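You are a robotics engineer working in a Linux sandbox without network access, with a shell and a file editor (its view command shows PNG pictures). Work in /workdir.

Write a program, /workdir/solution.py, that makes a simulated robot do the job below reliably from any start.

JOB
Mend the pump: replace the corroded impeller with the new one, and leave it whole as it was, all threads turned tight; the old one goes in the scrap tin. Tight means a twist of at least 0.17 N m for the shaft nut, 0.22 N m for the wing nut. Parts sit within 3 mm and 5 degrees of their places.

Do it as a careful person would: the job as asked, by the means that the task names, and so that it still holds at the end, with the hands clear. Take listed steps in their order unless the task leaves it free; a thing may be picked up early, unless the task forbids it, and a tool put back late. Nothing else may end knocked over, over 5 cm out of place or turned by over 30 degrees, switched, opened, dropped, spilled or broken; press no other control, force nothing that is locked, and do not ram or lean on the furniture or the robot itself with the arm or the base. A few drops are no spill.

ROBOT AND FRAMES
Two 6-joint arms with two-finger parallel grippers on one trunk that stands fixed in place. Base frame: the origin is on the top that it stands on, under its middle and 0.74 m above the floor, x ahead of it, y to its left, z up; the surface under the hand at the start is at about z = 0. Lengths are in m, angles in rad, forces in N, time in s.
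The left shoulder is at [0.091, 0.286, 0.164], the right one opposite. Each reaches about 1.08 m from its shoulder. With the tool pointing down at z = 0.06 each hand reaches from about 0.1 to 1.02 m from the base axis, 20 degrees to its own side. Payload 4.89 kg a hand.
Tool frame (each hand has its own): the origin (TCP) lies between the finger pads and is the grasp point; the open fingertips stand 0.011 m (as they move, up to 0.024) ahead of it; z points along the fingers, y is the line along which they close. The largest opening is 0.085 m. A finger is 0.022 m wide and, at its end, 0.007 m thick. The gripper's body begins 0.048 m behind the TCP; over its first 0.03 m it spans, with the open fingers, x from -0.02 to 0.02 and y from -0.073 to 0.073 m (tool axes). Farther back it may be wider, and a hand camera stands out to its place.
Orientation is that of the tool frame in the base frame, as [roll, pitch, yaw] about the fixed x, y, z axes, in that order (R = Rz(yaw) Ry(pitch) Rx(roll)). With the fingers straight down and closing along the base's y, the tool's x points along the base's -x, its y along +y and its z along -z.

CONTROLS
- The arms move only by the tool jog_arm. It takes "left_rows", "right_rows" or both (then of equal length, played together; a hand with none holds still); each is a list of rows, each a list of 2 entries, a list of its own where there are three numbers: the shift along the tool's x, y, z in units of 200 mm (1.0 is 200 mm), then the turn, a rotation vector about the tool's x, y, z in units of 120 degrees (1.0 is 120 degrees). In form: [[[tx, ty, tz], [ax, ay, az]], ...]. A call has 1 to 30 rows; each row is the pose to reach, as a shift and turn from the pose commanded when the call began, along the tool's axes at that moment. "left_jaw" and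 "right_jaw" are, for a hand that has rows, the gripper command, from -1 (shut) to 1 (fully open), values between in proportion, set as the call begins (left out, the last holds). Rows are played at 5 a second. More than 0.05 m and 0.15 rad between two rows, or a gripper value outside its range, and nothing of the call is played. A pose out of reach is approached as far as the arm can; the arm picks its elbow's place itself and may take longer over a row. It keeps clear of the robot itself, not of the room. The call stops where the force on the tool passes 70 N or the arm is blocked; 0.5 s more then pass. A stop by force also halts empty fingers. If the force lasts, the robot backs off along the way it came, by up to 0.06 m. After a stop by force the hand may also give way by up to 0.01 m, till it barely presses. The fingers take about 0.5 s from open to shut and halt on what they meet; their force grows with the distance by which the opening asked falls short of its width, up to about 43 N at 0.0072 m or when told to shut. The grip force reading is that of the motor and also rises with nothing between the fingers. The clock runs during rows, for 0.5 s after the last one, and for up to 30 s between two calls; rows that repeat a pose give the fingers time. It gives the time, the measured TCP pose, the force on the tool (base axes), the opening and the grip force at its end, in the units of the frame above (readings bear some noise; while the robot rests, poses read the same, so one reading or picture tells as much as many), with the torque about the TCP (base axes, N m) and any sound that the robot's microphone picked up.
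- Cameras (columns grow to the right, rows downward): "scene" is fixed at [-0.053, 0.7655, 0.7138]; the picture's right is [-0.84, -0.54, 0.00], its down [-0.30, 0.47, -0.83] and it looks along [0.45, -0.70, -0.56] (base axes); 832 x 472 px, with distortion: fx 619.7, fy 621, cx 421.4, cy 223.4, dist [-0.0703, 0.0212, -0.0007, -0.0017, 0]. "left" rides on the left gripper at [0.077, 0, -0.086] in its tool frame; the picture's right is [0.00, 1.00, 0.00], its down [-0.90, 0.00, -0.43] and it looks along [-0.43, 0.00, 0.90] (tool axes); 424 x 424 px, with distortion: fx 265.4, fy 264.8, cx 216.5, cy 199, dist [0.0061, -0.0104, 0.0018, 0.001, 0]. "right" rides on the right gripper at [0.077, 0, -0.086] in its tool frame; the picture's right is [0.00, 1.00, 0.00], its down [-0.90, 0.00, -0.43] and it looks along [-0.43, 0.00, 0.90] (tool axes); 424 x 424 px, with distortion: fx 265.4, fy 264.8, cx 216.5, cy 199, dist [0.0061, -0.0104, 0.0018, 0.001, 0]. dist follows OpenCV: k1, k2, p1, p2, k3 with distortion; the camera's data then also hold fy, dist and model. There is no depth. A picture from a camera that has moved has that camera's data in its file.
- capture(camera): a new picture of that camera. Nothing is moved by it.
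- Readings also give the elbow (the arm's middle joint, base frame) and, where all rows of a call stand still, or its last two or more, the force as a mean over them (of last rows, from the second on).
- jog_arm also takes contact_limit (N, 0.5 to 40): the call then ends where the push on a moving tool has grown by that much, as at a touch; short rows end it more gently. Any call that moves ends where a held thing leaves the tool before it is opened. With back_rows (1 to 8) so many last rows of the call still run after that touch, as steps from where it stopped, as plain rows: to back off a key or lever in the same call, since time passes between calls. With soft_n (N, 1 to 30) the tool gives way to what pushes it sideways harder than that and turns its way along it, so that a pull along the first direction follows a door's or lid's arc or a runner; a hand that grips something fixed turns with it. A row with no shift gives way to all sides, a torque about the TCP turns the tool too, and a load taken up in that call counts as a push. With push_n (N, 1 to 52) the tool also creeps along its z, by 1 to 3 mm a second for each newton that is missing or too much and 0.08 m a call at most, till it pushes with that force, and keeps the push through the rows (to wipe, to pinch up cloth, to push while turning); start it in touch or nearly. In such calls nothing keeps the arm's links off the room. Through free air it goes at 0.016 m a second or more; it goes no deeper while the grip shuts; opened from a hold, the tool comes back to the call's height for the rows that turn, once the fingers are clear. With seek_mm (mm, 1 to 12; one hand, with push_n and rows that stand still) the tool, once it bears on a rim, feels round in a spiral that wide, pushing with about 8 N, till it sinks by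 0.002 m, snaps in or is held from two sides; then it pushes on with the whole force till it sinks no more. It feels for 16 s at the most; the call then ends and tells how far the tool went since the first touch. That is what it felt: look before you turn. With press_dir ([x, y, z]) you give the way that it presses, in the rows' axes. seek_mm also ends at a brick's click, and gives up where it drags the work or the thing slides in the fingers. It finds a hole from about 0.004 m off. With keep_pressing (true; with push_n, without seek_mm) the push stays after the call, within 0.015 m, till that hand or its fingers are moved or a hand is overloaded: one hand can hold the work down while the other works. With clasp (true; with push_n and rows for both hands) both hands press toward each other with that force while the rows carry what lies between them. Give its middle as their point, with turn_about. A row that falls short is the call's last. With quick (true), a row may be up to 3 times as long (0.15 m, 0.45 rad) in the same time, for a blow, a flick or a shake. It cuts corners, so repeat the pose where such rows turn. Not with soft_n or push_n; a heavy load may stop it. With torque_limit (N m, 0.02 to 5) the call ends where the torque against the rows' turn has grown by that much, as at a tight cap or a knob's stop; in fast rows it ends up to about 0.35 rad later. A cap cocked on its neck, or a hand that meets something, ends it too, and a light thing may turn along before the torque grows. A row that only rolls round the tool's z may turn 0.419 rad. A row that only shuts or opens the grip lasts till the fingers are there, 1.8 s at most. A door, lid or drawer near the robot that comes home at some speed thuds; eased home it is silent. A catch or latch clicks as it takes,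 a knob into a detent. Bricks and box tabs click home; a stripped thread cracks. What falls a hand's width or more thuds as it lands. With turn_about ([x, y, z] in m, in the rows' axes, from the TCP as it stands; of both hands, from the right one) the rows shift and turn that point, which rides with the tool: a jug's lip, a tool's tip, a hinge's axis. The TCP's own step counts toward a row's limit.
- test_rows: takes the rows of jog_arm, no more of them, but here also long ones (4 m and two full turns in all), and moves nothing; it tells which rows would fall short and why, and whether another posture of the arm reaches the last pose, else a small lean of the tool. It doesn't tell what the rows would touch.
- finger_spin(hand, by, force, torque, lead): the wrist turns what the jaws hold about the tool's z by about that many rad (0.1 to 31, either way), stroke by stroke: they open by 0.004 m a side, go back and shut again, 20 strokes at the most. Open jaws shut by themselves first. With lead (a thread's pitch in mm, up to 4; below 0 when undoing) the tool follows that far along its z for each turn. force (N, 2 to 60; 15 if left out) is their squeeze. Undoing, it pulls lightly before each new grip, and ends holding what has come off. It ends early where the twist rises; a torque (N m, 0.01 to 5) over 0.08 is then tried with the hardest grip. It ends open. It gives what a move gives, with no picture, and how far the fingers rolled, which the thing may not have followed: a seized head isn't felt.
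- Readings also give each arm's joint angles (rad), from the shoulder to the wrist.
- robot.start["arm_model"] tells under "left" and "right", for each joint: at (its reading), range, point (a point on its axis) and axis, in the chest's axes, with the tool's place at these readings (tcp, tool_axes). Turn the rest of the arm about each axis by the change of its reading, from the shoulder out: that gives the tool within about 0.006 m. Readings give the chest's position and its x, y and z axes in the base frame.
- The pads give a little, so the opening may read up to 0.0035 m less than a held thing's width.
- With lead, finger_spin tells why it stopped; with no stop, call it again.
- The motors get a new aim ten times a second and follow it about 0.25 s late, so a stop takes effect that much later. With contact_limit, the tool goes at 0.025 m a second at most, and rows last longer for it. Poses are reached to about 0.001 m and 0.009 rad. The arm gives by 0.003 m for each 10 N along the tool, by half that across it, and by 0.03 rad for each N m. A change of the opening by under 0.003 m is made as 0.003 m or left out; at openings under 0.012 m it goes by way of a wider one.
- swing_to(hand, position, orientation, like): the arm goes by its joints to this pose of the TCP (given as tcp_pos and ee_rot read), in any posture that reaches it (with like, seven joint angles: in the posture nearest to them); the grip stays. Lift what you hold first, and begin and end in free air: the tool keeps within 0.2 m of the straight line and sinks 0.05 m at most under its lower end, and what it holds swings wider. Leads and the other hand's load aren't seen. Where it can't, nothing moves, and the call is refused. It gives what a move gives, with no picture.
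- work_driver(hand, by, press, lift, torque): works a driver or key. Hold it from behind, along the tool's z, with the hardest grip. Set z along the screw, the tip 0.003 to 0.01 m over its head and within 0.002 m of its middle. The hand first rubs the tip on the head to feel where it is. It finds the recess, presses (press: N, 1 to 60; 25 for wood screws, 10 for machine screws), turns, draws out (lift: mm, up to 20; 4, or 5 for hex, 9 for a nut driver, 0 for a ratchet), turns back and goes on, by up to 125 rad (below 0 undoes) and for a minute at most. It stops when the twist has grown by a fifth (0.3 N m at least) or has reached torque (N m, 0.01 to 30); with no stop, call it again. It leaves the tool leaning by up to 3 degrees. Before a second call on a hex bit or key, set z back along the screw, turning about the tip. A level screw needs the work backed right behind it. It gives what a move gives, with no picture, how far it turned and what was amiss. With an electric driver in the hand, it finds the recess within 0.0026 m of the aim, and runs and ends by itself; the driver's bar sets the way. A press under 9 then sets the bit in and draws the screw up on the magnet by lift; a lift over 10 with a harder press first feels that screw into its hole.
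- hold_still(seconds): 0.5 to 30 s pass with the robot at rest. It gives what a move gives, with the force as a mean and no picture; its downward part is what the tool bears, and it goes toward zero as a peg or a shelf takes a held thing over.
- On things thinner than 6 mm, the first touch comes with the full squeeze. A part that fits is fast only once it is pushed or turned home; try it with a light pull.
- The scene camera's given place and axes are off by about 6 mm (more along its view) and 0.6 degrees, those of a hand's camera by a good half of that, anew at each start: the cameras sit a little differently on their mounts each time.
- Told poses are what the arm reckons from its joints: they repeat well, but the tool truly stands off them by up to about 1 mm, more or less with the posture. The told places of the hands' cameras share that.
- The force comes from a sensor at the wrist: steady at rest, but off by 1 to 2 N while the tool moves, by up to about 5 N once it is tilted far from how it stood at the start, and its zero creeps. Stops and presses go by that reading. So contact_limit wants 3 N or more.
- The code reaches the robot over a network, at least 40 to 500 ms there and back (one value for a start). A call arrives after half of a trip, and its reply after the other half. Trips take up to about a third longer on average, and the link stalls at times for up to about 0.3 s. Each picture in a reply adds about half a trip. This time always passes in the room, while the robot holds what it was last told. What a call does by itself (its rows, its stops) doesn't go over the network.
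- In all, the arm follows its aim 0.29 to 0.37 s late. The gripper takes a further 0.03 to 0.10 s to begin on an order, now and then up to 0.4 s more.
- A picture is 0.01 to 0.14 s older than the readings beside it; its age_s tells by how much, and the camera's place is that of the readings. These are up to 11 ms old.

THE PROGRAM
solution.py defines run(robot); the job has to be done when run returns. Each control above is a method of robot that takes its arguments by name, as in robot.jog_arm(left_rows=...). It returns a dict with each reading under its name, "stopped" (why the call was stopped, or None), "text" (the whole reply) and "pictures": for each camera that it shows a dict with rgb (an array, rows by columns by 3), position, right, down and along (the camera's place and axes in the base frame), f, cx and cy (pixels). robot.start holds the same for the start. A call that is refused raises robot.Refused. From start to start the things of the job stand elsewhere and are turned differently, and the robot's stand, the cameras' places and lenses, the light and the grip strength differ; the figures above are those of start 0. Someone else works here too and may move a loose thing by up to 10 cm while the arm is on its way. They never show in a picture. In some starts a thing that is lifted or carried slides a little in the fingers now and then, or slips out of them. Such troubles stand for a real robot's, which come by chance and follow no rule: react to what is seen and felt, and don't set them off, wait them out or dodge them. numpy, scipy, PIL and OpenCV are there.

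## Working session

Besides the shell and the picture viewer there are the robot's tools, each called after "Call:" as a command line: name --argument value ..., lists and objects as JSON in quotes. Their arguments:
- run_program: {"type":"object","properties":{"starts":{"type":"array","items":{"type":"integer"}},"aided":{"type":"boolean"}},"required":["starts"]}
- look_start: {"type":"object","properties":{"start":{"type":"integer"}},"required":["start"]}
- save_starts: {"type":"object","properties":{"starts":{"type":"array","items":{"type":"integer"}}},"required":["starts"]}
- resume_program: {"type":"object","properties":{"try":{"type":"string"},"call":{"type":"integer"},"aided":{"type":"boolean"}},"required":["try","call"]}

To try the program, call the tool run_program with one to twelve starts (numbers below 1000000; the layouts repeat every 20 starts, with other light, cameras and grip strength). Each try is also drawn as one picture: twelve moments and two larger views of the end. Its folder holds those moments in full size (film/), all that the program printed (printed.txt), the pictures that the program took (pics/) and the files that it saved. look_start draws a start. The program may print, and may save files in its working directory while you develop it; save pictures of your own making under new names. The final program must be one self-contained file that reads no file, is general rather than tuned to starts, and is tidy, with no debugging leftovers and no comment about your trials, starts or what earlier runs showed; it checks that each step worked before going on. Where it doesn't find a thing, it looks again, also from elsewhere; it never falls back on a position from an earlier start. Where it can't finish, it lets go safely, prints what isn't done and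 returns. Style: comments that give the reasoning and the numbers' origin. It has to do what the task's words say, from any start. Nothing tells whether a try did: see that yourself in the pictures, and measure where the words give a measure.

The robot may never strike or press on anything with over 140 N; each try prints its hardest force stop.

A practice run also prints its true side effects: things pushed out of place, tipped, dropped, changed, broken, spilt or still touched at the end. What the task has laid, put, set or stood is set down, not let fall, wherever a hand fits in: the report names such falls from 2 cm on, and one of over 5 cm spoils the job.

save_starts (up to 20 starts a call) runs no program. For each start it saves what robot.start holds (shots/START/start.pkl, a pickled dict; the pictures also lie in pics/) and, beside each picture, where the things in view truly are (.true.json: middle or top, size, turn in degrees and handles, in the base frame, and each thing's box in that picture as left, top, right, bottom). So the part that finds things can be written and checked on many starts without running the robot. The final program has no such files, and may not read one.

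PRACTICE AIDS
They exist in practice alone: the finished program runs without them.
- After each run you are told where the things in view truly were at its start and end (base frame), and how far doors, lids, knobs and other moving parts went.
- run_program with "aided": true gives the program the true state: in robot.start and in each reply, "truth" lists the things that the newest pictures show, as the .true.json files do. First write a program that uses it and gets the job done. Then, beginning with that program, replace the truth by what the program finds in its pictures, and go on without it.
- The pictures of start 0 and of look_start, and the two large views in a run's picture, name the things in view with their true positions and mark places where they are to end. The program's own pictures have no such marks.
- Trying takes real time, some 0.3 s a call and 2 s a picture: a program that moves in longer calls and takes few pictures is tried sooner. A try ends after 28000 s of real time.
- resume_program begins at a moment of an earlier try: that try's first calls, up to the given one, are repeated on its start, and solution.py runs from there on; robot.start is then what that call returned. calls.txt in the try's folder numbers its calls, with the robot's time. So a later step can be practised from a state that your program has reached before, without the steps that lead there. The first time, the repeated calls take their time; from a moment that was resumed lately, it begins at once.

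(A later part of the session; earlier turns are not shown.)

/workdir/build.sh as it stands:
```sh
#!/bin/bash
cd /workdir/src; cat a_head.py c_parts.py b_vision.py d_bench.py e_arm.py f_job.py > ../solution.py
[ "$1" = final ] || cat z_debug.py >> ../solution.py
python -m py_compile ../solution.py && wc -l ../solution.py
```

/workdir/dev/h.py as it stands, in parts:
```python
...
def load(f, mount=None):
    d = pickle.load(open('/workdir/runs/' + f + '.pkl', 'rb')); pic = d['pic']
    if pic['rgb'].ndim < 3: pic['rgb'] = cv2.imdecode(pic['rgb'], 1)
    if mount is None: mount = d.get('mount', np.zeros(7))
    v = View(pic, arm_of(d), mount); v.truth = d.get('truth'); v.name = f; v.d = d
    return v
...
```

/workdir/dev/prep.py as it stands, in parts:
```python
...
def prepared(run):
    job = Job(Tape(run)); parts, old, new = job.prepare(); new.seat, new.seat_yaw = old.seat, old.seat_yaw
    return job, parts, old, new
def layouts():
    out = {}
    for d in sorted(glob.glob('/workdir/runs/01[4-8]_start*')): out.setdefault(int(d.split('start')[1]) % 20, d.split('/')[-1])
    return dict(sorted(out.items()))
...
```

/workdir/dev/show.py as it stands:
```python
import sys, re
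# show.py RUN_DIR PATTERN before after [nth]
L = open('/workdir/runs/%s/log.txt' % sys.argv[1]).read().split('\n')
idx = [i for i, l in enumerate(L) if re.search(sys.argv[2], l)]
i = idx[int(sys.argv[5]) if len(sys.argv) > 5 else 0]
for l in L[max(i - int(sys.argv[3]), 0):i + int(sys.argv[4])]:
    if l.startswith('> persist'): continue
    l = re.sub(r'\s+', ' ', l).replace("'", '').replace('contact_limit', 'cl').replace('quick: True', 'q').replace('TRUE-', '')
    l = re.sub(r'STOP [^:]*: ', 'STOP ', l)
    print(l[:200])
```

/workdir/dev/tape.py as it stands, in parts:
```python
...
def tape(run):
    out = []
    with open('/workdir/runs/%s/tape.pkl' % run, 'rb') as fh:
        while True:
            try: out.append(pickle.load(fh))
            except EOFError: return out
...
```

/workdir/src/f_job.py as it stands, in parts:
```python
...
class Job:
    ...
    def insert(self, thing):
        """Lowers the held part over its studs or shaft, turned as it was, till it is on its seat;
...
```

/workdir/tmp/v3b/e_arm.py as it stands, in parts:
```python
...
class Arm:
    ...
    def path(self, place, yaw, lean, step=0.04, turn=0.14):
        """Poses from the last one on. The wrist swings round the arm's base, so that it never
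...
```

```bash
cd /workdir; cat dev/h.py; cat dev/replay.py; cat dev/tape.py; cat dev/tips.py; cat dev/events.py; cat dev/rec.py; cat dev/ed.py
```

```text
import pickle, glob, sys, time
exec(''.join(open('/workdir/src/' + f).read() for f in ['a_head.py', 'c_parts.py', 'b_vision.py', 'd_bench.py']))
np.set_printoptions(precision=4, suppress=True, linewidth=200)
from types import SimpleNamespace
def load(f, mount=None):
    d = pickle.load(open('/workdir/runs/' + f + '.pkl', 'rb')); pic = d['pic']
    if pic['rgb'].ndim < 3: pic['rgb'] = cv2.imdecode(pic['rgb'], 1)
    if mount is None: mount = d.get('mount', np.zeros(7))
    v = View(pic, arm_of(d), mount); v.truth = d.get('truth'); v.name = f; v.d = d
    return v
def arm_of(d):
    if 'arm' in d: return SimpleNamespace(**d['arm'])
    st, pic = d['state'], d['pic']; tcp = np.array(st['left_tcp_pos']); R = Rotation.from_euler('xyz', st['left_ee_rot']).as_matrix()
    return SimpleNamespace(tcp=tcp, axes=R, opening=st['left_gripper_width'], eye=(pic['position'] - tcp) @ R, eye_axes=R.T @ np.transpose([pic[k] for k in ('right', 'down', 'along')]))
def overlay(v, E, R, t, size=420, pad=12, text=''):
    i, uv, nrm = v.visible(E, R, t)
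    if len(uv) == 0: uv = np.array([[0, 0], [423, 423.]])
    lo = np.maximum(uv.min(0) - pad, 0).astype(int); hi = np.minimum(uv.max(0) + pad, 423).astype(int)
    scale = size / max(hi - lo)
    im = cv2.resize(v.rgb[lo[1]:hi[1], lo[0]:hi[0]], None, fx=scale, fy=scale, interpolation=cv2.INTER_CUBIC)
    for p in (uv - lo + 0.5) * scale - 0.5: cv2.circle(im, (int(p[0] * 16), int(p[1] * 16)), 20, (255, 0, 0), -1, cv2.LINE_AA, 4)
    cv2.putText(im, v.name[-30:] + ' ' + text, (2, 10), 0, 0.35, (255, 255, 0))
    return im
def montage(ims, cols, out='/workdir/tmp/m1.png'):
    w = max(i.shape[1] for i in ims); h = max(i.shape[0] for i in ims)
    W = np.zeros((h * ((len(ims) + cols - 1) // cols), w * cols, 3), np.uint8)
    for k, im in enumerate(ims): W[k // cols * h:k // cols * h + im.shape[0], k % cols * w:k % cols * w + im.shape[1]] = im
    cv2.imwrite(out, W[..., ::-1])
def truth_of(V, name):
    for v in V[::-1]:
        for t in v.truth or []:
            if t['name'] == name: return t
# replay.py RUN LAST_CALL : runs the present code offline on a run's tape, printing what locate finds
import sys; sys.path.insert(0, '/workdir/dev')
from prep import *
class End(Exception): pass
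class Upto(Tape):
    n = 0
    def __getattr__(s, f):
        call = Tape.__getattr__(s, f)
        def g(**kw):
            s.n += 1
            if s.n > int(sys.argv[2]): raise End
            return call(**kw)
        return g
_loc = Job.locate
def locate(job, thing, *a):
    r = _loc(job, thing, *a); print(job.robot.n, thing.name, 'LOCATE %.2f' % r.score, r.place, r.tilt, flush=True); return r
Job.locate = locate
job = Job(Upto(sys.argv[1]))
try: job.mend()
except (End, AssertionError, GiveUp) as e: print('end', job.robot.n, repr(e))
import pickle, sys, numpy as np
from scipy.spatial.transform import Rotation
np.set_printoptions(precision=4, suppress=True, linewidth=200)
def tape(run):
    out = []
    with open('/workdir/runs/%s/tape.pkl' % run, 'rb') as fh:
        while True:
            try: out.append(pickle.load(fh))
            except EOFError: return out
def show(run, a, b, name):
    T = tape(run); y0 = None
    for n in range(a, b + 1):
        f, r = T[n]
        if 'left_tcp_pos' not in r: continue
        tcp = np.array(r['left_tcp_pos']); R = Rotation.from_euler('xyz', r['left_ee_rot']).as_matrix(); yaw = np.degrees(np.arctan2(-R[0, 1], R[1, 1]))
        ts = [t for t in r.get('truth') or [] if t['name'] == name]
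        t = min(ts, key=lambda t: np.linalg.norm(np.array(t['centre']) - tcp)) if ts else {}
        print(n, tcp, 'hand %.0f' % yaw, 'part', t.get('yaw'), t.get('centre'), 'tilt', t.get('tilt'), 'F', r['left_ft_force'], 'T', r['left_wrist_torque'], 'w', r['left_gripper_width'], 'S' if r.get('stopped') else '')
if __name__ == '__main__': show(sys.argv[1], int(sys.argv[2]), int(sys.argv[3]), sys.argv[4] if len(sys.argv) > 4 else 'wing nut')
import re, glob, sys
for f in sorted(glob.glob('/workdir/runs/%s*/log.txt' % sys.argv[1])):
    print(f.split('/')[-2]); n = 0; on = False
    for l in open(f):
        m = re.match(r'#(\d+)', l)
        if m: n = int(m[1])
        l = re.sub(r'\s+', ' ', l).strip()
        if l.startswith('DROP'): print('\n #%d' % n, l, end=''); on = True
        elif not on: continue
        elif l.startswith('!!') and 'fallen over' not in l: print('   #%d ' % n + l[:100])
        elif l.startswith('LOCATE') and len(sys.argv) > 2: print('      ', re.sub(r' \[.*?\] \S+', '', l))
        elif l.startswith('FOUND'): print('   #%d' % n, re.sub(r'.*tipped', 'found', l), end='')
        elif l.startswith('> grasp'): print(' | lean', l.split()[-1][:-3], end='')
        elif l.startswith('CYCLE'): print('   done tilt', re.search(r"'tilt': (\d+)", l)[1])
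import re, glob, sys, numpy as np
for run in sys.argv[1:]:
  for f in sorted(glob.glob('/workdir/runs/%s_start*/log.txt' % run)):
    st = f.split('/')[-2]; prev = None; name = ''; carries = 0; out = []
    for l in open(f):
        m = re.match(r'> (\w+) <(.*?) \[', l)
        if m: name = m[2]; op = m[1]
        m = re.search(r'^#(\d+) t=(\S+).*?\} \[(.*?)\].*TRUE-IN-HAND \[(.*?)\] tilt (\S+) yaw (\S+)', l)
        if m:
            h = np.array(m[4].split(), float); cur = (h, float(m[5]) if m[5] != 'None' else 0, float(m[6]), float(m[2]))
            if prev is None: carries += 1; t0 = cur[3]
            elif (np.abs(h - prev[0]).max() > 1.9 or abs(cur[1] - prev[1]) > 3 or abs((cur[2] - prev[2] + 180) % 360 - 180) > 4):
                out.append('#%s %s/%s +%.0fs z%s d%s tilt %.0f>%.0f dyaw %.0f%s' % (m[1], name, op, cur[3] - t0, m[3].split()[2], np.round(h - prev[0], 1), prev[1], cur[1], (cur[2] - prev[2] + 180) % 360 - 180, ' STOP' if 'STOP' in l else ''))
            prev = cur
        elif re.match(r'#\d+ t=\S+ l ', l): prev = None
        m = re.match(r'SEE (.*?) False.*agree (\S+).*err \[(.*?)\] dyaw (\S+) tilt (\S+)', l)
        if m: out.append('   unseen %s %s err [%s] dyaw %s tilt %s' % m.groups())
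    print(st, carries, 'carries'); print('\n'.join('     ' + o for o in out[:12]))
import re, glob, sys
for f in sorted(glob.glob('/workdir/runs/%s*/log.txt' % sys.argv[1])):
    print(f.split('/')[-2]); out = []; n = 0
    for l in open(f):
        m = re.match(r'#(\d+)', l)
        if m: n = int(m[1])
        l = re.sub(r'\s+', ' ', l).strip()
        if l.startswith('DROP'): out.append('#%d ' % n + re.sub(r'from \[ ?\S+ \S+ (\S+?) ?\]', r'z\1', l[5:]))
        elif l.startswith('!!') and 'staged' not in l: out.append('#%d   ' % n + l[:90].replace('Setback: ', ''))
        elif l.startswith('LOCATE') and out: out[-1] += ' L' + l.split()[1]
        elif l.startswith('FOUND'):
            m = re.search(r'\[ ?(\S+) (\S+) (\S+?) ?\] \S+> (\[.*?\]) fitted (\w+) ?(.*)', l)
            if not out: out.append('')
            out[-1] += ' => z%s %s %s %s' % (m[3], m[4] if re.search('[1-9]', m[4]) else '', 'F' if m[5] == 'True' else '', m[6])
    print('\n'.join('  ' + o for o in out[:int(sys.argv[2]) if len(sys.argv) > 2 else 99]))
def sub(p, old, new):
    p = '/workdir/src/' + p
    s=open(p).read(); assert s.count(old)==1, (p, old, s.count(old)); open(p,'w').write(s.replace(old,new))
```

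```bash
cd /workdir; python dev/show.py 022_start13 '^#1051 ' 14 8; echo; tail -30 runs/022_start13/printed.txt; ls runs/022_start13 | grep -v pkl; python - <<'E'
import pickle, numpy as np
np.set_printoptions(precision=3, suppress=True)
s = pickle.load(open('/workdir/runs/022_start13/tape.pkl','rb'))[1]
for k,v in s['arm_model']['left'].items(): print(k, v)
E
```

```text
SEE shaft nut True pic 1041 agree 0.88 [0.6004 0.5003 0. ] 1.694 moved [0. 0.4] err [0.4 0.3 0. ] dyaw -33.9 tilt 0
CYCLE done shaft nut {name: shaft nut, centre: [0.6, 0.5, 0.008], size: [0.025, 0.025, 0.016], yaw: 131.0, tilt: 0, foot_top_z: [0.0, 0.016]}
#1042 t=1910.6 l r8 {q, jaw: np.float64(0.18)} [0.6232 0.2819 0.0765] y-1.763 F [0.6 0.8 0.4] Tz 0.02 w 0.0504 g 0.0 
#1043 t=1910.6 capture m-c [-1. -0.3 -1. ]
SEE wing nut 3 True pic 1043 agree 0.63 [0.6225 0.2735 0. ] 2.945 moved [0. 0.2] err [0.5 0.5 0. ] dyaw -0.3 tilt 0
> grasp <wing nut 3 [0.6225 0.2735 0. ] 2.945> -1.7594 0.6000
#1044 t=1912.1 l r2 {} [0.6235 0.2827 0.0773] y-1.763 F [1. 0.6 0.1] Tz -0.03 w 0.0504 g 0.0 
#1045 t=1915.3 l r12 {cl: 6} [0.624 0.2822 0.0273] y-1.762 F [1. 0.6 0.7] Tz -0.02 w 0.0504 g 0.0 
#1046 t=1916.7 l r3 {jaw: -1.0} [0.624 0.2823 0.0274] y-1.764 F [0.9 0.6 1. ] Tz -0.01 w 0.036 g 44.9 
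#1047 t=1916.7 capture m-c [-0.2 -0.1 -0.1]
SEE wing nut 3 True pic 1047 agree 0.61 [0.6221 0.2729 0. ] 3.004 moved [-0.4 -0.5] err [ 0.1 -0.1 0. ] dyaw 3.1 tilt 0
#1048 t=1918.3 l r3 {} [0.6239 0.2823 0.0771] y-1.762 F [ 0.8 0.2 -0.3] Tz -0.01 w 0.036 g 45.0 IN-HAND [ 7.6 -0.1 27.7] tilt 0 yaw 90
#1049 t=1919.9 l r4 {} [0.624 0.2823 0.169 ] y-1.761 F [1.2 0.9 0. ] Tz -0.03 w 0.036 g 44.9 IN-HAND [ 7.4 -0.1 27.7] tilt 1 yaw 90
#1050 t=1924.7 l r20 {} [0.614 0.2781 0.1688] y-2.599 F [-0.8 0.4 1.5] Tz -0.14 w 0.036 g 45.0 IN-HAND [-6.1 -0. 24.2] tilt 86 yaw 90
#1051 t=1929.1 l r17 {cl: 8} [0.6236 0.2876 0.1129] y-2.596 F [-0.3 0.8 1.8] Tz -0.15 w 0.036 g 44.1 STOP the arm was blocked (forearm on somethi TEXT [the left forearm leant on something, up to 61 N,
!! Setback: stopped in row 15 (left hand): the arm was blocked (forearm on something outside); the commanded pose is now the measured one
> recover <wing nut 3 [0.6221 0.2729 0. ] 3.004>
#1052 t=1932.1 l r11 {cl: 15} [0.6236 0.288 0.1627] y-2.596 F [-0.7 1.3 1.4] Tz -0.23 w 0.036 g 44.9 TEXT [hardest press of base, trunk or arm so far: 37 N] IN-HAND [-5.8 0. 24.4] tilt 86 yaw 91
> lay_down
= free_spot [0.62 0.27 0. ]
#1053 t=1936.9 l r20 {} [0.6229 0.279 0.1627] y-1.813 F [0.8 0.7 0.3] Tz 0.0 w 0.036 g 44.7 TEXT [hardest press of base, trunk or arm so far: 37 N] IN-HAND [ 8.1 -0.6 28.1] tilt 1 yaw 90
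#1054 t=1938.5 l r4 {} [0.6214 0.2794 0.0777] y-1.804 F [0.2 0.6 0.7] Tz 0.07 w 0.036 g 45.1 TEXT [hardest press of base, trunk or arm so far: 37 N] IN-HAND [ 8.4 -0.4 27.8] tilt 0 yaw 90

The pump is mended.
t 1977.9 calls 1076
calls.txt
film
film.png
log.txt
pics
printed.txt
solution.py
at [-0.06597, -0.20455, 0.0, 1.58005, 1.37584, 1.57045, -0.06597]
range [[-2.96706, 2.96706], [-1.65806, 1.95477], [0.0, 0.0], [0.03491, 2.86234], [-1.15192, 4.76475], [-2.96706, 2.96706], [-3.05433, 3.05433]]
point [[0.06, 0.42, 0.0], [0.0691, 0.2823, 0.0], [0.0691, 0.2823, 0.0], [-0.0257, 0.4073, 0.4162], [0.3581, 0.4327, 0.4922], [0.3664, 0.3059, 0.4922], [0.4662, 0.3125, 0.3922]]
axis [[0.0, 0.0, -1.0], [-0.0659, 0.9978, 0.0], [0.0, 0.0, 0.0], [-0.0659, 0.9978, 0.0], [0.0659, -0.9978, 0.0], [0.9978, 0.0659, 0.0002], [-0.0002, 0.0003, 1.0]]
slides [False, False, False, False, False, False, False]
tcp [0.4663, 0.3125, 0.2502]
tool_axes [[-1.0, 0.0001, -0.0002], [0.0001, 1.0, -0.0003], [0.0002, -0.0003, -1.0]]
```

```bash
cd /workdir; for p in "4 450" "4 592" "6 442" "9 386" "9 424" "13 901" "15 480"; do set -- $p; echo "== $p"; python dev/show.py 022_start$1 "^#$2 " 5 4; done
```

```text
== 4 450
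#447 t=920.3 capture m-c [ 0.3 -0.1 0.1]
SEE wing nut 2 True pic 447 agree 0.65 [ 0.2027 -0.0341 0.0038] 2.158 moved [0.3 0.4] err [ 0.7 -4.1 8.8] dyaw 0.7 tilt 90
> grasp <wing nut 2 [ 0.2027 -0.0341 0.0038] 2.158> -0.9831 -0.6000
#448 t=921.8 l r2 {} [ 0.2073 -0.0404 0.0804] y-0.982 F [2.4 2.1 0.3] Tz 0.31 w 0.0504 g 0.0 
#449 t=924.7 l r11 {cl: 6} [ 0.2073 -0.0406 0.0307] y-0.982 F [1.9 2.8 0.4] Tz 0.32 w 0.0504 g 0.2 
#450 t=926.5 l r3 {jaw: -1.0} [ 0.2073 -0.0406 0.0307] y-0.982 F [2.4 2.6 0.5] Tz 0.35 w 0.0 g 29.3 
!! Setback: the fingers did not close on the wing nut 2
> recover <wing nut 2 [ 0.2027 -0.0341 0.0038] 2.158>
#451 t=928.3 l r3 {jaw: 0.18} [ 0.2073 -0.0406 0.0307] y-0.982 F [2.1 2.4 0.4] Tz 0.32 w 0.0504 g 0.0 
== 4 592
SEE shaft nut True pic 588 agree 0.81 [0.66 0.2392 0. ] 1.741 moved [ 0.1 -0.7] err [ 0. -0.8 0. ] dyaw -17.2 tilt 0
> grasp <shaft nut [0.66 0.2392 0. ] 1.741> -1.6622 0.6000
#589 t=1160.6 l r2 {} [0.6603 0.2491 0.0779] y-1.660 F [-1. 1. 0.4] Tz 0.07 w 0.0388 g 0.1 
#590 t=1163.8 l r12 {cl: 6} [0.6607 0.2478 0.0285] y-1.660 F [-1.3 1.3 0. ] Tz 0.09 w 0.0388 g 0.0 
#591 t=1165.1 l r3 {jaw: -1.0} [0.6607 0.2479 0.0286] y-1.660 F [-1.6 1. 0.6] Tz 0.08 w 0.0248 g 36.9 
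#592 t=1165.1 capture m-c [-0.1 -0.2 0.1]
SEE shaft nut False pic 592 agree 0.16 [0.66 0.2392 0. ] 1.741 moved [0. 0.] err [ 0. -0.8 0. ] dyaw -17.2 tilt 0
!! Setback: the fingers did not close on the shaft nut
> recover <shaft nut [0.66 0.2392 0. ] 1.741>
== 6 442
#439 t=999.8 capture m-c [-0.3 -0.2 -0.2]
SEE shaft nut True pic 439 agree 0.84 [ 0.1999 -0.0646 0. ] -2.900 moved [-0.1 0.6] err [-0.1 -0.6 0. ] dyaw -37.2 tilt 180
> grasp <shaft nut [ 0.1999 -0.0646 0. ] -2.900> 1.0270 0.6000
#440 t=1001.6 l r2 {} [ 0.1951 -0.073 0.077 ] y1.030 F [0.1 1.2 0.1] Tz -0.06 w 0.0389 g 0.0 
#441 t=1005.0 l r12 {cl: 6} [ 0.1957 -0.0729 0.0269] y1.030 F [0.4 1.4 0.6] Tz -0.06 w 0.0389 g 0.0 
#442 t=1006.7 l r3 {jaw: -1.0} [ 0.1957 -0.0729 0.027 ] y1.030 F [0.2 1.1 0.4] Tz -0.06 w 0.0 g 29.7 
!! Setback: the fingers did not close on the shaft nut
> recover <shaft nut [ 0.1999 -0.0646 0. ] -2.900>
#443 t=1008.6 l r3 {jaw: -0.09} [ 0.1957 -0.0729 0.0269] y1.030 F [0.3 1.1 0.8] Tz -0.06 w 0.0389 g 0.0 
== 9 386
#383 t=854.9 capture m-c [ 0.9 -0.9 0.8]
SEE wing nut 2 True pic 383 agree 0.64 [0.6203 0.2508 0. ] 1.300 moved [-0. -0.2] err [ 0.3 -0.2 0. ] dyaw -0.5 tilt 0
> grasp <wing nut 2 [0.6203 0.2508 0. ] 1.300> -0.2633 0.6000
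#384 t=856.5 l r2 {} [0.6124 0.2526 0.0786] y-0.268 F [-0.2 -2.3 0.2] Tz 0.18 w 0.0499 g 0.1 
#385 t=859.8 l r12 {cl: 6} [0.6127 0.2526 0.0285] y-0.268 F [-0.4 -2.6 0.9] Tz 0.22 w 0.0499 g 0.0 
#386 t=861.7 l r3 {jaw: -1.0} [0.612 0.2529 0.0282] y-0.267 F [-0.5 -2.6 0.2] Tz 0.22 w 0.0 g 27.9 
!! Setback: the fingers did not close on the wing nut 2
> recover <wing nut 2 [0.6203 0.2508 0. ] 1.300>
#387 t=863.3 l r3 {jaw: -0.25} [0.612 0.2529 0.0282] y-0.267 F [ 0. -2.5 0.3] Tz 0.21 w 0.032 g 0.1 
== 9 424
SEE shaft nut True pic 420 agree 0.79 [0.6598 0.1303 0. ] 1.592 moved [ 0.1 -0.6] err [-0.2 -0.7 0. ] dyaw 10.2 tilt 0
> grasp <shaft nut [0.6598 0.1303 0. ] 1.592> -1.8115 0.6000
#421 t=919.2 l r2 {} [0.6621 0.1392 0.0786] y-1.813 F [ 0.2 -1. 1.6] Tz -0.04 w 0.0386 g 0.0 
#422 t=922.5 l r12 {cl: 6} [0.6614 0.1391 0.0286] y-1.814 F [-0.1 -1.6 1.3] Tz 0.0 w 0.0386 g 0.0 
#423 t=924.2 l r3 {jaw: -1.0} [0.6614 0.1391 0.0287] y-1.813 F [-0.1 -1.6 2. ] Tz -0.01 w 0.025 g 36.2 
#424 t=924.2 capture m-c [-0.5 0.1 0.2]
SEE shaft nut False pic 424 agree 0.12 [0.6598 0.1303 0. ] 1.592 moved [0. 0.] err [ 0.8 -0.7 0. ] dyaw 10.2 tilt 0
!! Setback: the fingers did not close on the shaft nut
> recover <shaft nut [0.6598 0.1303 0. ] 1.592>
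== 13 901
#898 t=1671.1 capture m-c [ 0. -0.1 0.1]
SEE wing nut 1 True pic 898 agree 0.62 [0.5602 0.3702 0. ] 1.137 moved [-0.1 0.1] err [0.2 0.2 0. ] dyaw 0.1 tilt 0
> grasp <wing nut 1 [0.5602 0.3702 0. ] 1.137> -0.4335 0.6000
#899 t=1672.6 l r2 {} [0.552 0.374 0.0775] y-0.433 F [1.3 0.9 1.5] Tz -0.08 w 0.0504 g 0.1 
#900 t=1675.8 l r12 {cl: 6} [0.552 0.3741 0.0272] y-0.431 F [-0.3 0.5 1.3] Tz 0.01 w 0.0504 g 0.0 
#901 t=1677.6 l r3 {jaw: -1.0} [0.552 0.3741 0.0271] y-0.431 F [0. 0.6 1.5] Tz -0.01 w 0.0 g 36.2 
!! Setback: the fingers did not close on the wing nut 1
> recover <wing nut 1 [0.5602 0.3702 0. ] 1.137>
#902 t=1679.2 l r3 {jaw: -0.25} [0.552 0.3741 0.0271] y-0.431 F [-0.2 0.7 1. ] Tz 0.0 w 0.0319 g 0.0 
== 15 480
SEE shaft nut True pic 476 agree 0.54 [0.5505 0.4492 0. ] -1.430 moved [-2.8 -1.1] err [-1.5 -2.8 3. ] dyaw -7.9 tilt 90
> grasp <shaft nut [0.5505 0.4492 0. ] -1.430> -1.4296 0.6000
#477 t=1052.0 l r2 {} [0.5498 0.4583 0.0774] y-1.424 F [-0.2 0.8 0.2] Tz 0.0 w 0.0387 g 0.0 
#478 t=1055.3 l r12 {cl: 6} [0.5497 0.458 0.0271] y-1.425 F [-0.7 1.2 0.4] Tz 0.05 w 0.0387 g 0.0 
#479 t=1057.1 l r3 {jaw: -1.0} [0.5498 0.4581 0.0274] y-1.434 F [-0.9 1.5 1.1] Tz 0.09 w 0.0244 g 34.0 
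#480 t=1057.1 capture m-c [0.5 0.1 0.3]
SEE shaft nut False pic 480 agree 0.30 [0.5505 0.4492 0. ] -1.430 moved [0. 0.] err [ 0.5 -2.8 3. ] dyaw 2.1 tilt 90
!! Setback: the fingers did not close on the shaft nut
> recover <shaft nut [0.5505 0.4492 0. ] -1.430>
```

```bash
cd /workdir; for p in "4 450" "6 442" "9 386" "13 901"; do set -- $p; echo "== $p"; python dev/show.py 022_start$1 "^#$2 " 0 80 | grep -m1 FOUND; done
cat > dev/fk.py <<'E'
import pickle, numpy as np, sys
from scipy.spatial.transform import Rotation
sys.path.insert(0, '/workdir/dev')
from tape import tape
def fk(model, q):
    pts = np.array(model['point'] + [model['tcp']], float); ax = np.array(model['axis'], float)
    for k in range(7):
        if not ax[k].any(): continue
        R = Rotation.from_rotvec(ax[k] / np.linalg.norm(ax[k]) * (q[k] - model['at'][k])).as_matrix()
        pts[k + 1:] = (pts[k + 1:] - pts[k]) @ R.T + pts[k]; ax[k + 1:] = ax[k + 1:] @ R.T
    return pts + [0, 0, 0.164], ax
if __name__ == '__main__':
    T = tape(sys.argv[1]); m = T[0][1]['arm_model']['left']; r = T[int(sys.argv[2])][1]
    print(r['text'][-700:]); p, a = fk(m, r['left_joint angles']); print(np.round(np.c_[p[:7], a], 3), p[7])
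    for t in r.get('truth') or []: print(t['name'], t.get('centre', t.get('top')), t.get('size'))
E
python dev/fk.py 022_start13 1051
```

```text
== 4 450
FOUND <wing nut 2 [ 0.1888 -0.0211 0. ] 1.277> [0. 0.] fitted False tipped 90 err [-1.2 -4.1 5. ] tilt 90
== 6 442
FOUND <shaft nut [ 0.1948 -0.147 0. ] -2.900> [0. 0.] fitted False tipped 180 err [ 0.8 -1. 0. ] tilt 180
== 9 386
FOUND <wing nut 2 [0.6884 0.285 0. ] 1.452> [-0. 0.] fitted False tipped 0 err [0.4 0. 0. ] tilt 0
== 13 901
FOUND <wing nut 1 [0.5478 0.2878 0. ] 0.835> [0. 0.] fitted False tipped 0 err [-0.2 -0.2 0. ] tilt 0
807, -0.7636, 0.4988]
right_ee_rot: [3.142, 0.002, 0.642]
right_ft_force: [-0.9, -0.8, 0.2]
right_wrist_torque: [0.1, -0.15, -0.01]
right_gripper_width: 0.0852
right_grip_force: 0.0
right_joint angles: [-2.508, -0.148, 0.0, 1.309, 1.162, 1.571, -0.007]
right_elbow: [0.1148, -0.3879, 0.5842]
left joints allow a turn about the tool's z of: [0.349, -5.585]
the left forearm leant on something, up to 61 N
chest position: [-0.0001, 0.0001, 0.1639]
chest axes: [[1.0, 0.0, 0.0], [0.0, 1.0, 0.0], [0.0, 0.0, 1.0]]
hardest press of base, trunk or arm so far: 37 N
stops so far: 1
stopped in row 15 (left hand): the arm was blocked (forearm on something outside); the commanded pose is now the measured one
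[[ 0.06   0.42   0.164  0.     0.    -1.   ]
 [ 0.029  0.286  0.164  0.227  0.974  0.   ]
 [ 0.029  0.286  0.164  0.     0.     0.   ]
 [ 0.244  0.37   0.544  0.227  0.974  0.   ]
 [ 0.418  0.329  0.195 -0.227 -0.974  0.   ]
 [ 0.389  0.206  0.195  0.719 -0.168  0.675]
 [ 0.528  0.229  0.201 -0.674 -0.405  0.618]] [0.6239 0.2869 0.1131]
new impeller [0.329, -0.003, 0.013] [0.076, 0.076, 0.026]
diffuser plate [0.46, 0.229, 0.014] [0.094, 0.094, 0.027]
pump cover [0.365, 0.35, 0.026] [0.15, 0.141, 0.052]
shaft nut [0.6, 0.5, 0.008] [0.025, 0.025, 0.016]
wing nut [0.55, 0.38, 0.011] [0.036, 0.018, 0.022]
wing nut [0.47, 0.48, 0.011] [0.036, 0.018, 0.022]
wing nut [0.637, 0.296, 0.103] [0.036, 0.018, 0.022]
scrap tin [0.202, -0.138, 0.004] [0.118, 0.118]
leaflet [0.538, -0.07, 0.133] [0.42, 0.193, 0.265]
```

```bash
cd /workdir; grep -m1 PUMP runs/022_start13/log.txt; cat runs/022_start13/calls.txt | sed -n 1,3p; ls runs/022_start13/film runs/022_start13/pics | head -40; ./build.sh; python - <<'E'
import sys; sys.path.insert(0,'/workdir/dev')
from prep import *
job, parts, old, new = prepared('022_start13')
top = (job.bench.free < 0).sum(-1)
for i in range(50, 72): print('%.2f' % (i*0.01-0.2), ''.join('%x' % t if t else '.' for t in top[i, 55:100]))
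print(job.pump)
E
```

```text
PUMP [0.29   0.1497 0.    ] -0.0005 [ 0.8 -3.2  4.6  0.3  2.8 -6.6  1. ] agree 0.74
1 1.1 s jog_arm
2 5.5 s jog_arm
3 6.9 s jog_arm
runs/022_start13/film:
00_0s.png
01_50s.png
02_105s.png
03_187s.png
04_300s.png
05_460s.png
06_675s.png
07_836s.png
08_1031s.png
09_1338s.png
10_1647s.png
11_1978s.png

runs/022_start13/pics:
000_left.json
000_left.png
000_right.json
000_right.png
000_scene.json
000_scene.png
006_left.json
006_left.png
009_left.json
009_left.png
011_left.json
011_left.png
013_left.json
013_left.png
016_left.json
016_left.png
018_left.json
018_left.png
020_left.json
020_left.png
023_left.json
023_left.png
025_left.json
025_left.png
029_left.json
1519 ../solution.py
0.30 ......888899999999999752.....................
0.31 ......899999999999999852.....................
0.32 ......888899999999999752.....................
0.33 .......27569999999998632.....................
0.34 .......23567999999866532.....................
0.35 .......23555679998655522.....................
0.36 .......23444449995333322.....................
0.37 .......1222222999322222......................
0.38 .............................................
0.39 .............................................
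0.40 .............................................
0.41 .............................................
0.42 .............................................
0.43 .............................................
0.44 .............................................
0.45 .............................................
0.46 dcba99.......................................
0.47 ddcba99876554................................
0.48 eddcba9987655432.............................
0.49 fedccba988765443.............................
0.50 fffdccba98776543.............................
0.51 fffffccba9877654.............................
[0.29 0.15 0.  ]
```

View /workdir/runs/022_start13/film.png

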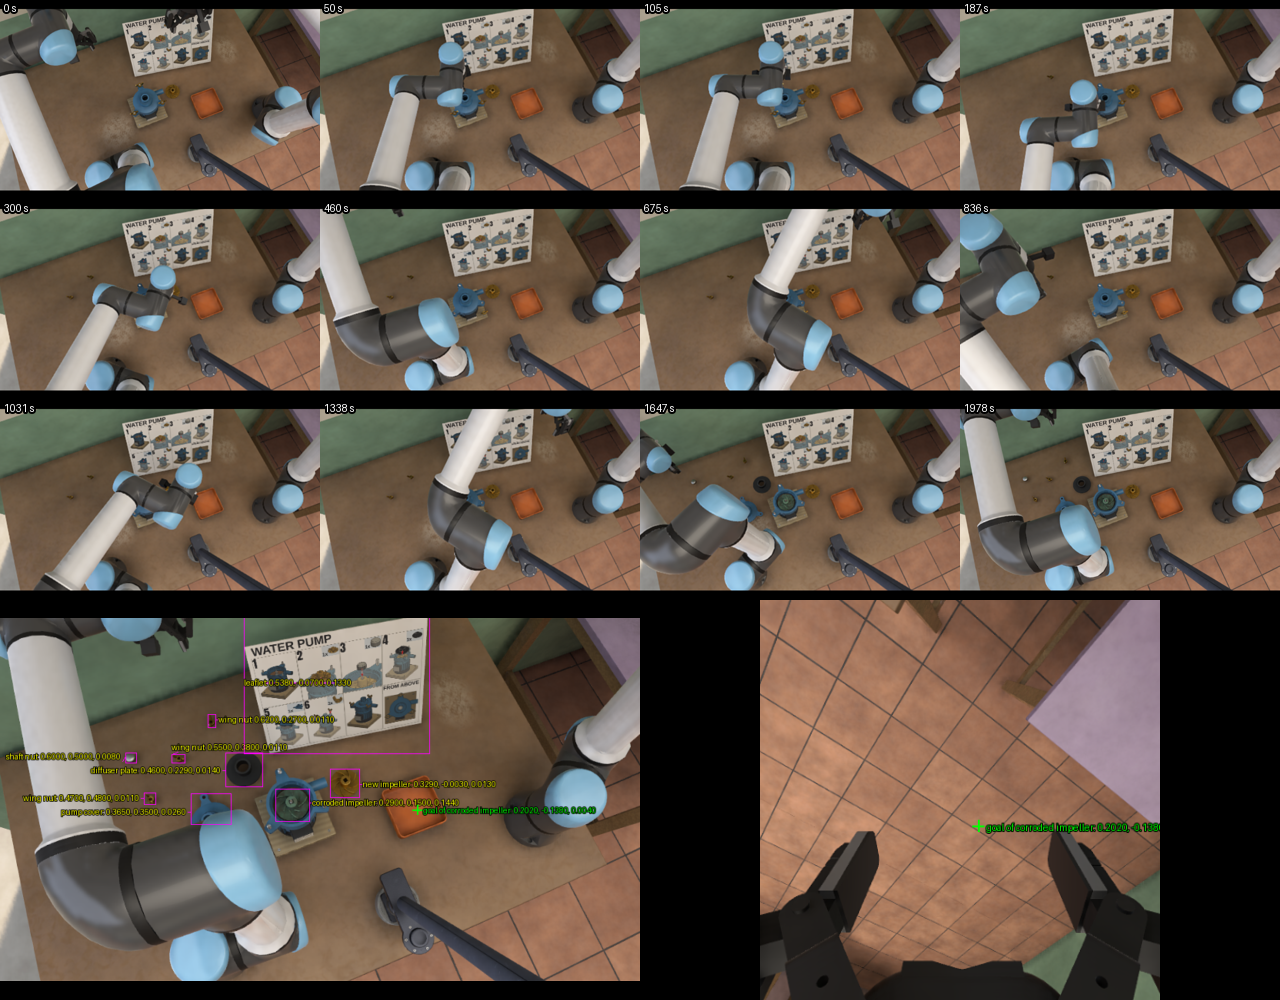

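```bash
cd /workdir; cat > dev/wall.py <<'E'
import sys; sys.path.insert(0,'/workdir/dev')
from prep import *
from multiprocessing import Pool
def one(item):
    k, run = item
    job, parts, old, new = prepared(run)
    bare = job.bench.free[..., 0] > 0
    rows = bare.sum(1); xs = np.arange(105) * 0.01 - 0.2
    last = np.flatnonzero(rows > 0)[-1]
    return '%2d pump %s +0.45=%.3f last rows %s  x>=10: %.2f  start %s' % (k, job.pump[:2], job.pump[0] + 0.45, rows[last - 5:last + 1], xs[rows >= 10].max(), np.round(job.robot.start['left_tcp_pos'], 2))
with Pool(8) as p: print('\n'.join(p.map(one, layouts().items())))
E
nproc; time python dev/wall.py
```

```text
2
 0 pump [0.291 0.15 ] +0.45=0.741 last rows [73 72 70 69 66  3]  x>=10: 0.73  start [0.45 0.33 0.46]
 1 pump [0.24 0.05] +0.45=0.690 last rows [121 117 121 118 116 110]  x>=10: 0.68  start [0.46 0.12 0.42]
 2 pump [0.34 0.1 ] +0.45=0.790 last rows [62 59 58 55 52 50]  x>=10: 0.78  start [0.46 0.32 0.47]
 3 pump [0.29 0.15] +0.45=0.740 last rows [65 63 61 61 55 52]  x>=10: 0.73  start [0.47 0.3  0.43]
 4 pump [0.34 0.15] +0.45=0.790 last rows [70 69 64 55 53 48]  x>=10: 0.78  start [0.47 0.31 0.47]
 5 pump [0.24 0.1 ] +0.45=0.690 last rows [83 83 83 82 79  1]  x>=10: 0.68  start [0.43 0.36 0.49]
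 6 pump [0.29 0.1 ] +0.45=0.740 last rows [68 64 62 60 58 54]  x>=10: 0.73  start [0.44 0.17 0.44]
 7 pump [0.29 0.15] +0.45=0.740 last rows [67 64 64 64 61 59]  x>=10: 0.73  start [0.48 0.29 0.42]
 8 pump [0.29 0.1 ] +0.45=0.740 last rows [56 52 50 47 45  1]  x>=10: 0.73  start [0.5  0.25 0.43]
 9 pump [0.339 0.15 ] +0.45=0.789 last rows [59 57 55 54 53 53]  x>=10: 0.78  start [0.43 0.36 0.43]
10 pump [0.24 0.15] +0.45=0.690 last rows [84 83 81 77 73 62]  x>=10: 0.68  start [0.45 0.34 0.38]
11 pump [0.24 0.2 ] +0.45=0.690 last rows [84 85 84 82 78 70]  x>=10: 0.68  start [0.23 0.32 0.39]
12 pump [0.191 0.15 ] +0.45=0.641 last rows [ 97 102 107 111 114 109]  x>=10: 0.63  start [0.35 0.32 0.39]
13 pump [0.29 0.15] +0.45=0.740 last rows [72 69 69 69 69 60]  x>=10: 0.73  start [0.39 0.27 0.49]
14 pump [0.34 0.1 ] +0.45=0.790 last rows [94 93 92 90 88 84]  x>=10: 0.78  start [0.48 0.38 0.44]
15 pump [0.29 0.1 ] +0.45=0.740 last rows [84 84 85 88 87 20]  x>=10: 0.74  start [0.51 0.24 0.41]
16 pump [0.29 0.15] +0.45=0.740 last rows [71 70 69 68 67 58]  x>=10: 0.73  start [0.42 0.21 0.48]
17 pump [0.29 0.15] +0.45=0.740 last rows [76 74 72 70 70 66]  x>=10: 0.73  start [0.49 0.39 0.42]
18 pump [0.289 0.151] +0.45=0.739 last rows [77 75 74 74 74 71]  x>=10: 0.73  start [0.46 0.33 0.48]
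19 pump [0.19 0.15] +0.45=0.640 last rows [85 86 86 91 86  5]  x>=10: 0.63  start [0.39 0.27 0.49]
real	0m36.174s
user	1m8.713s
sys	0m2.087s
```

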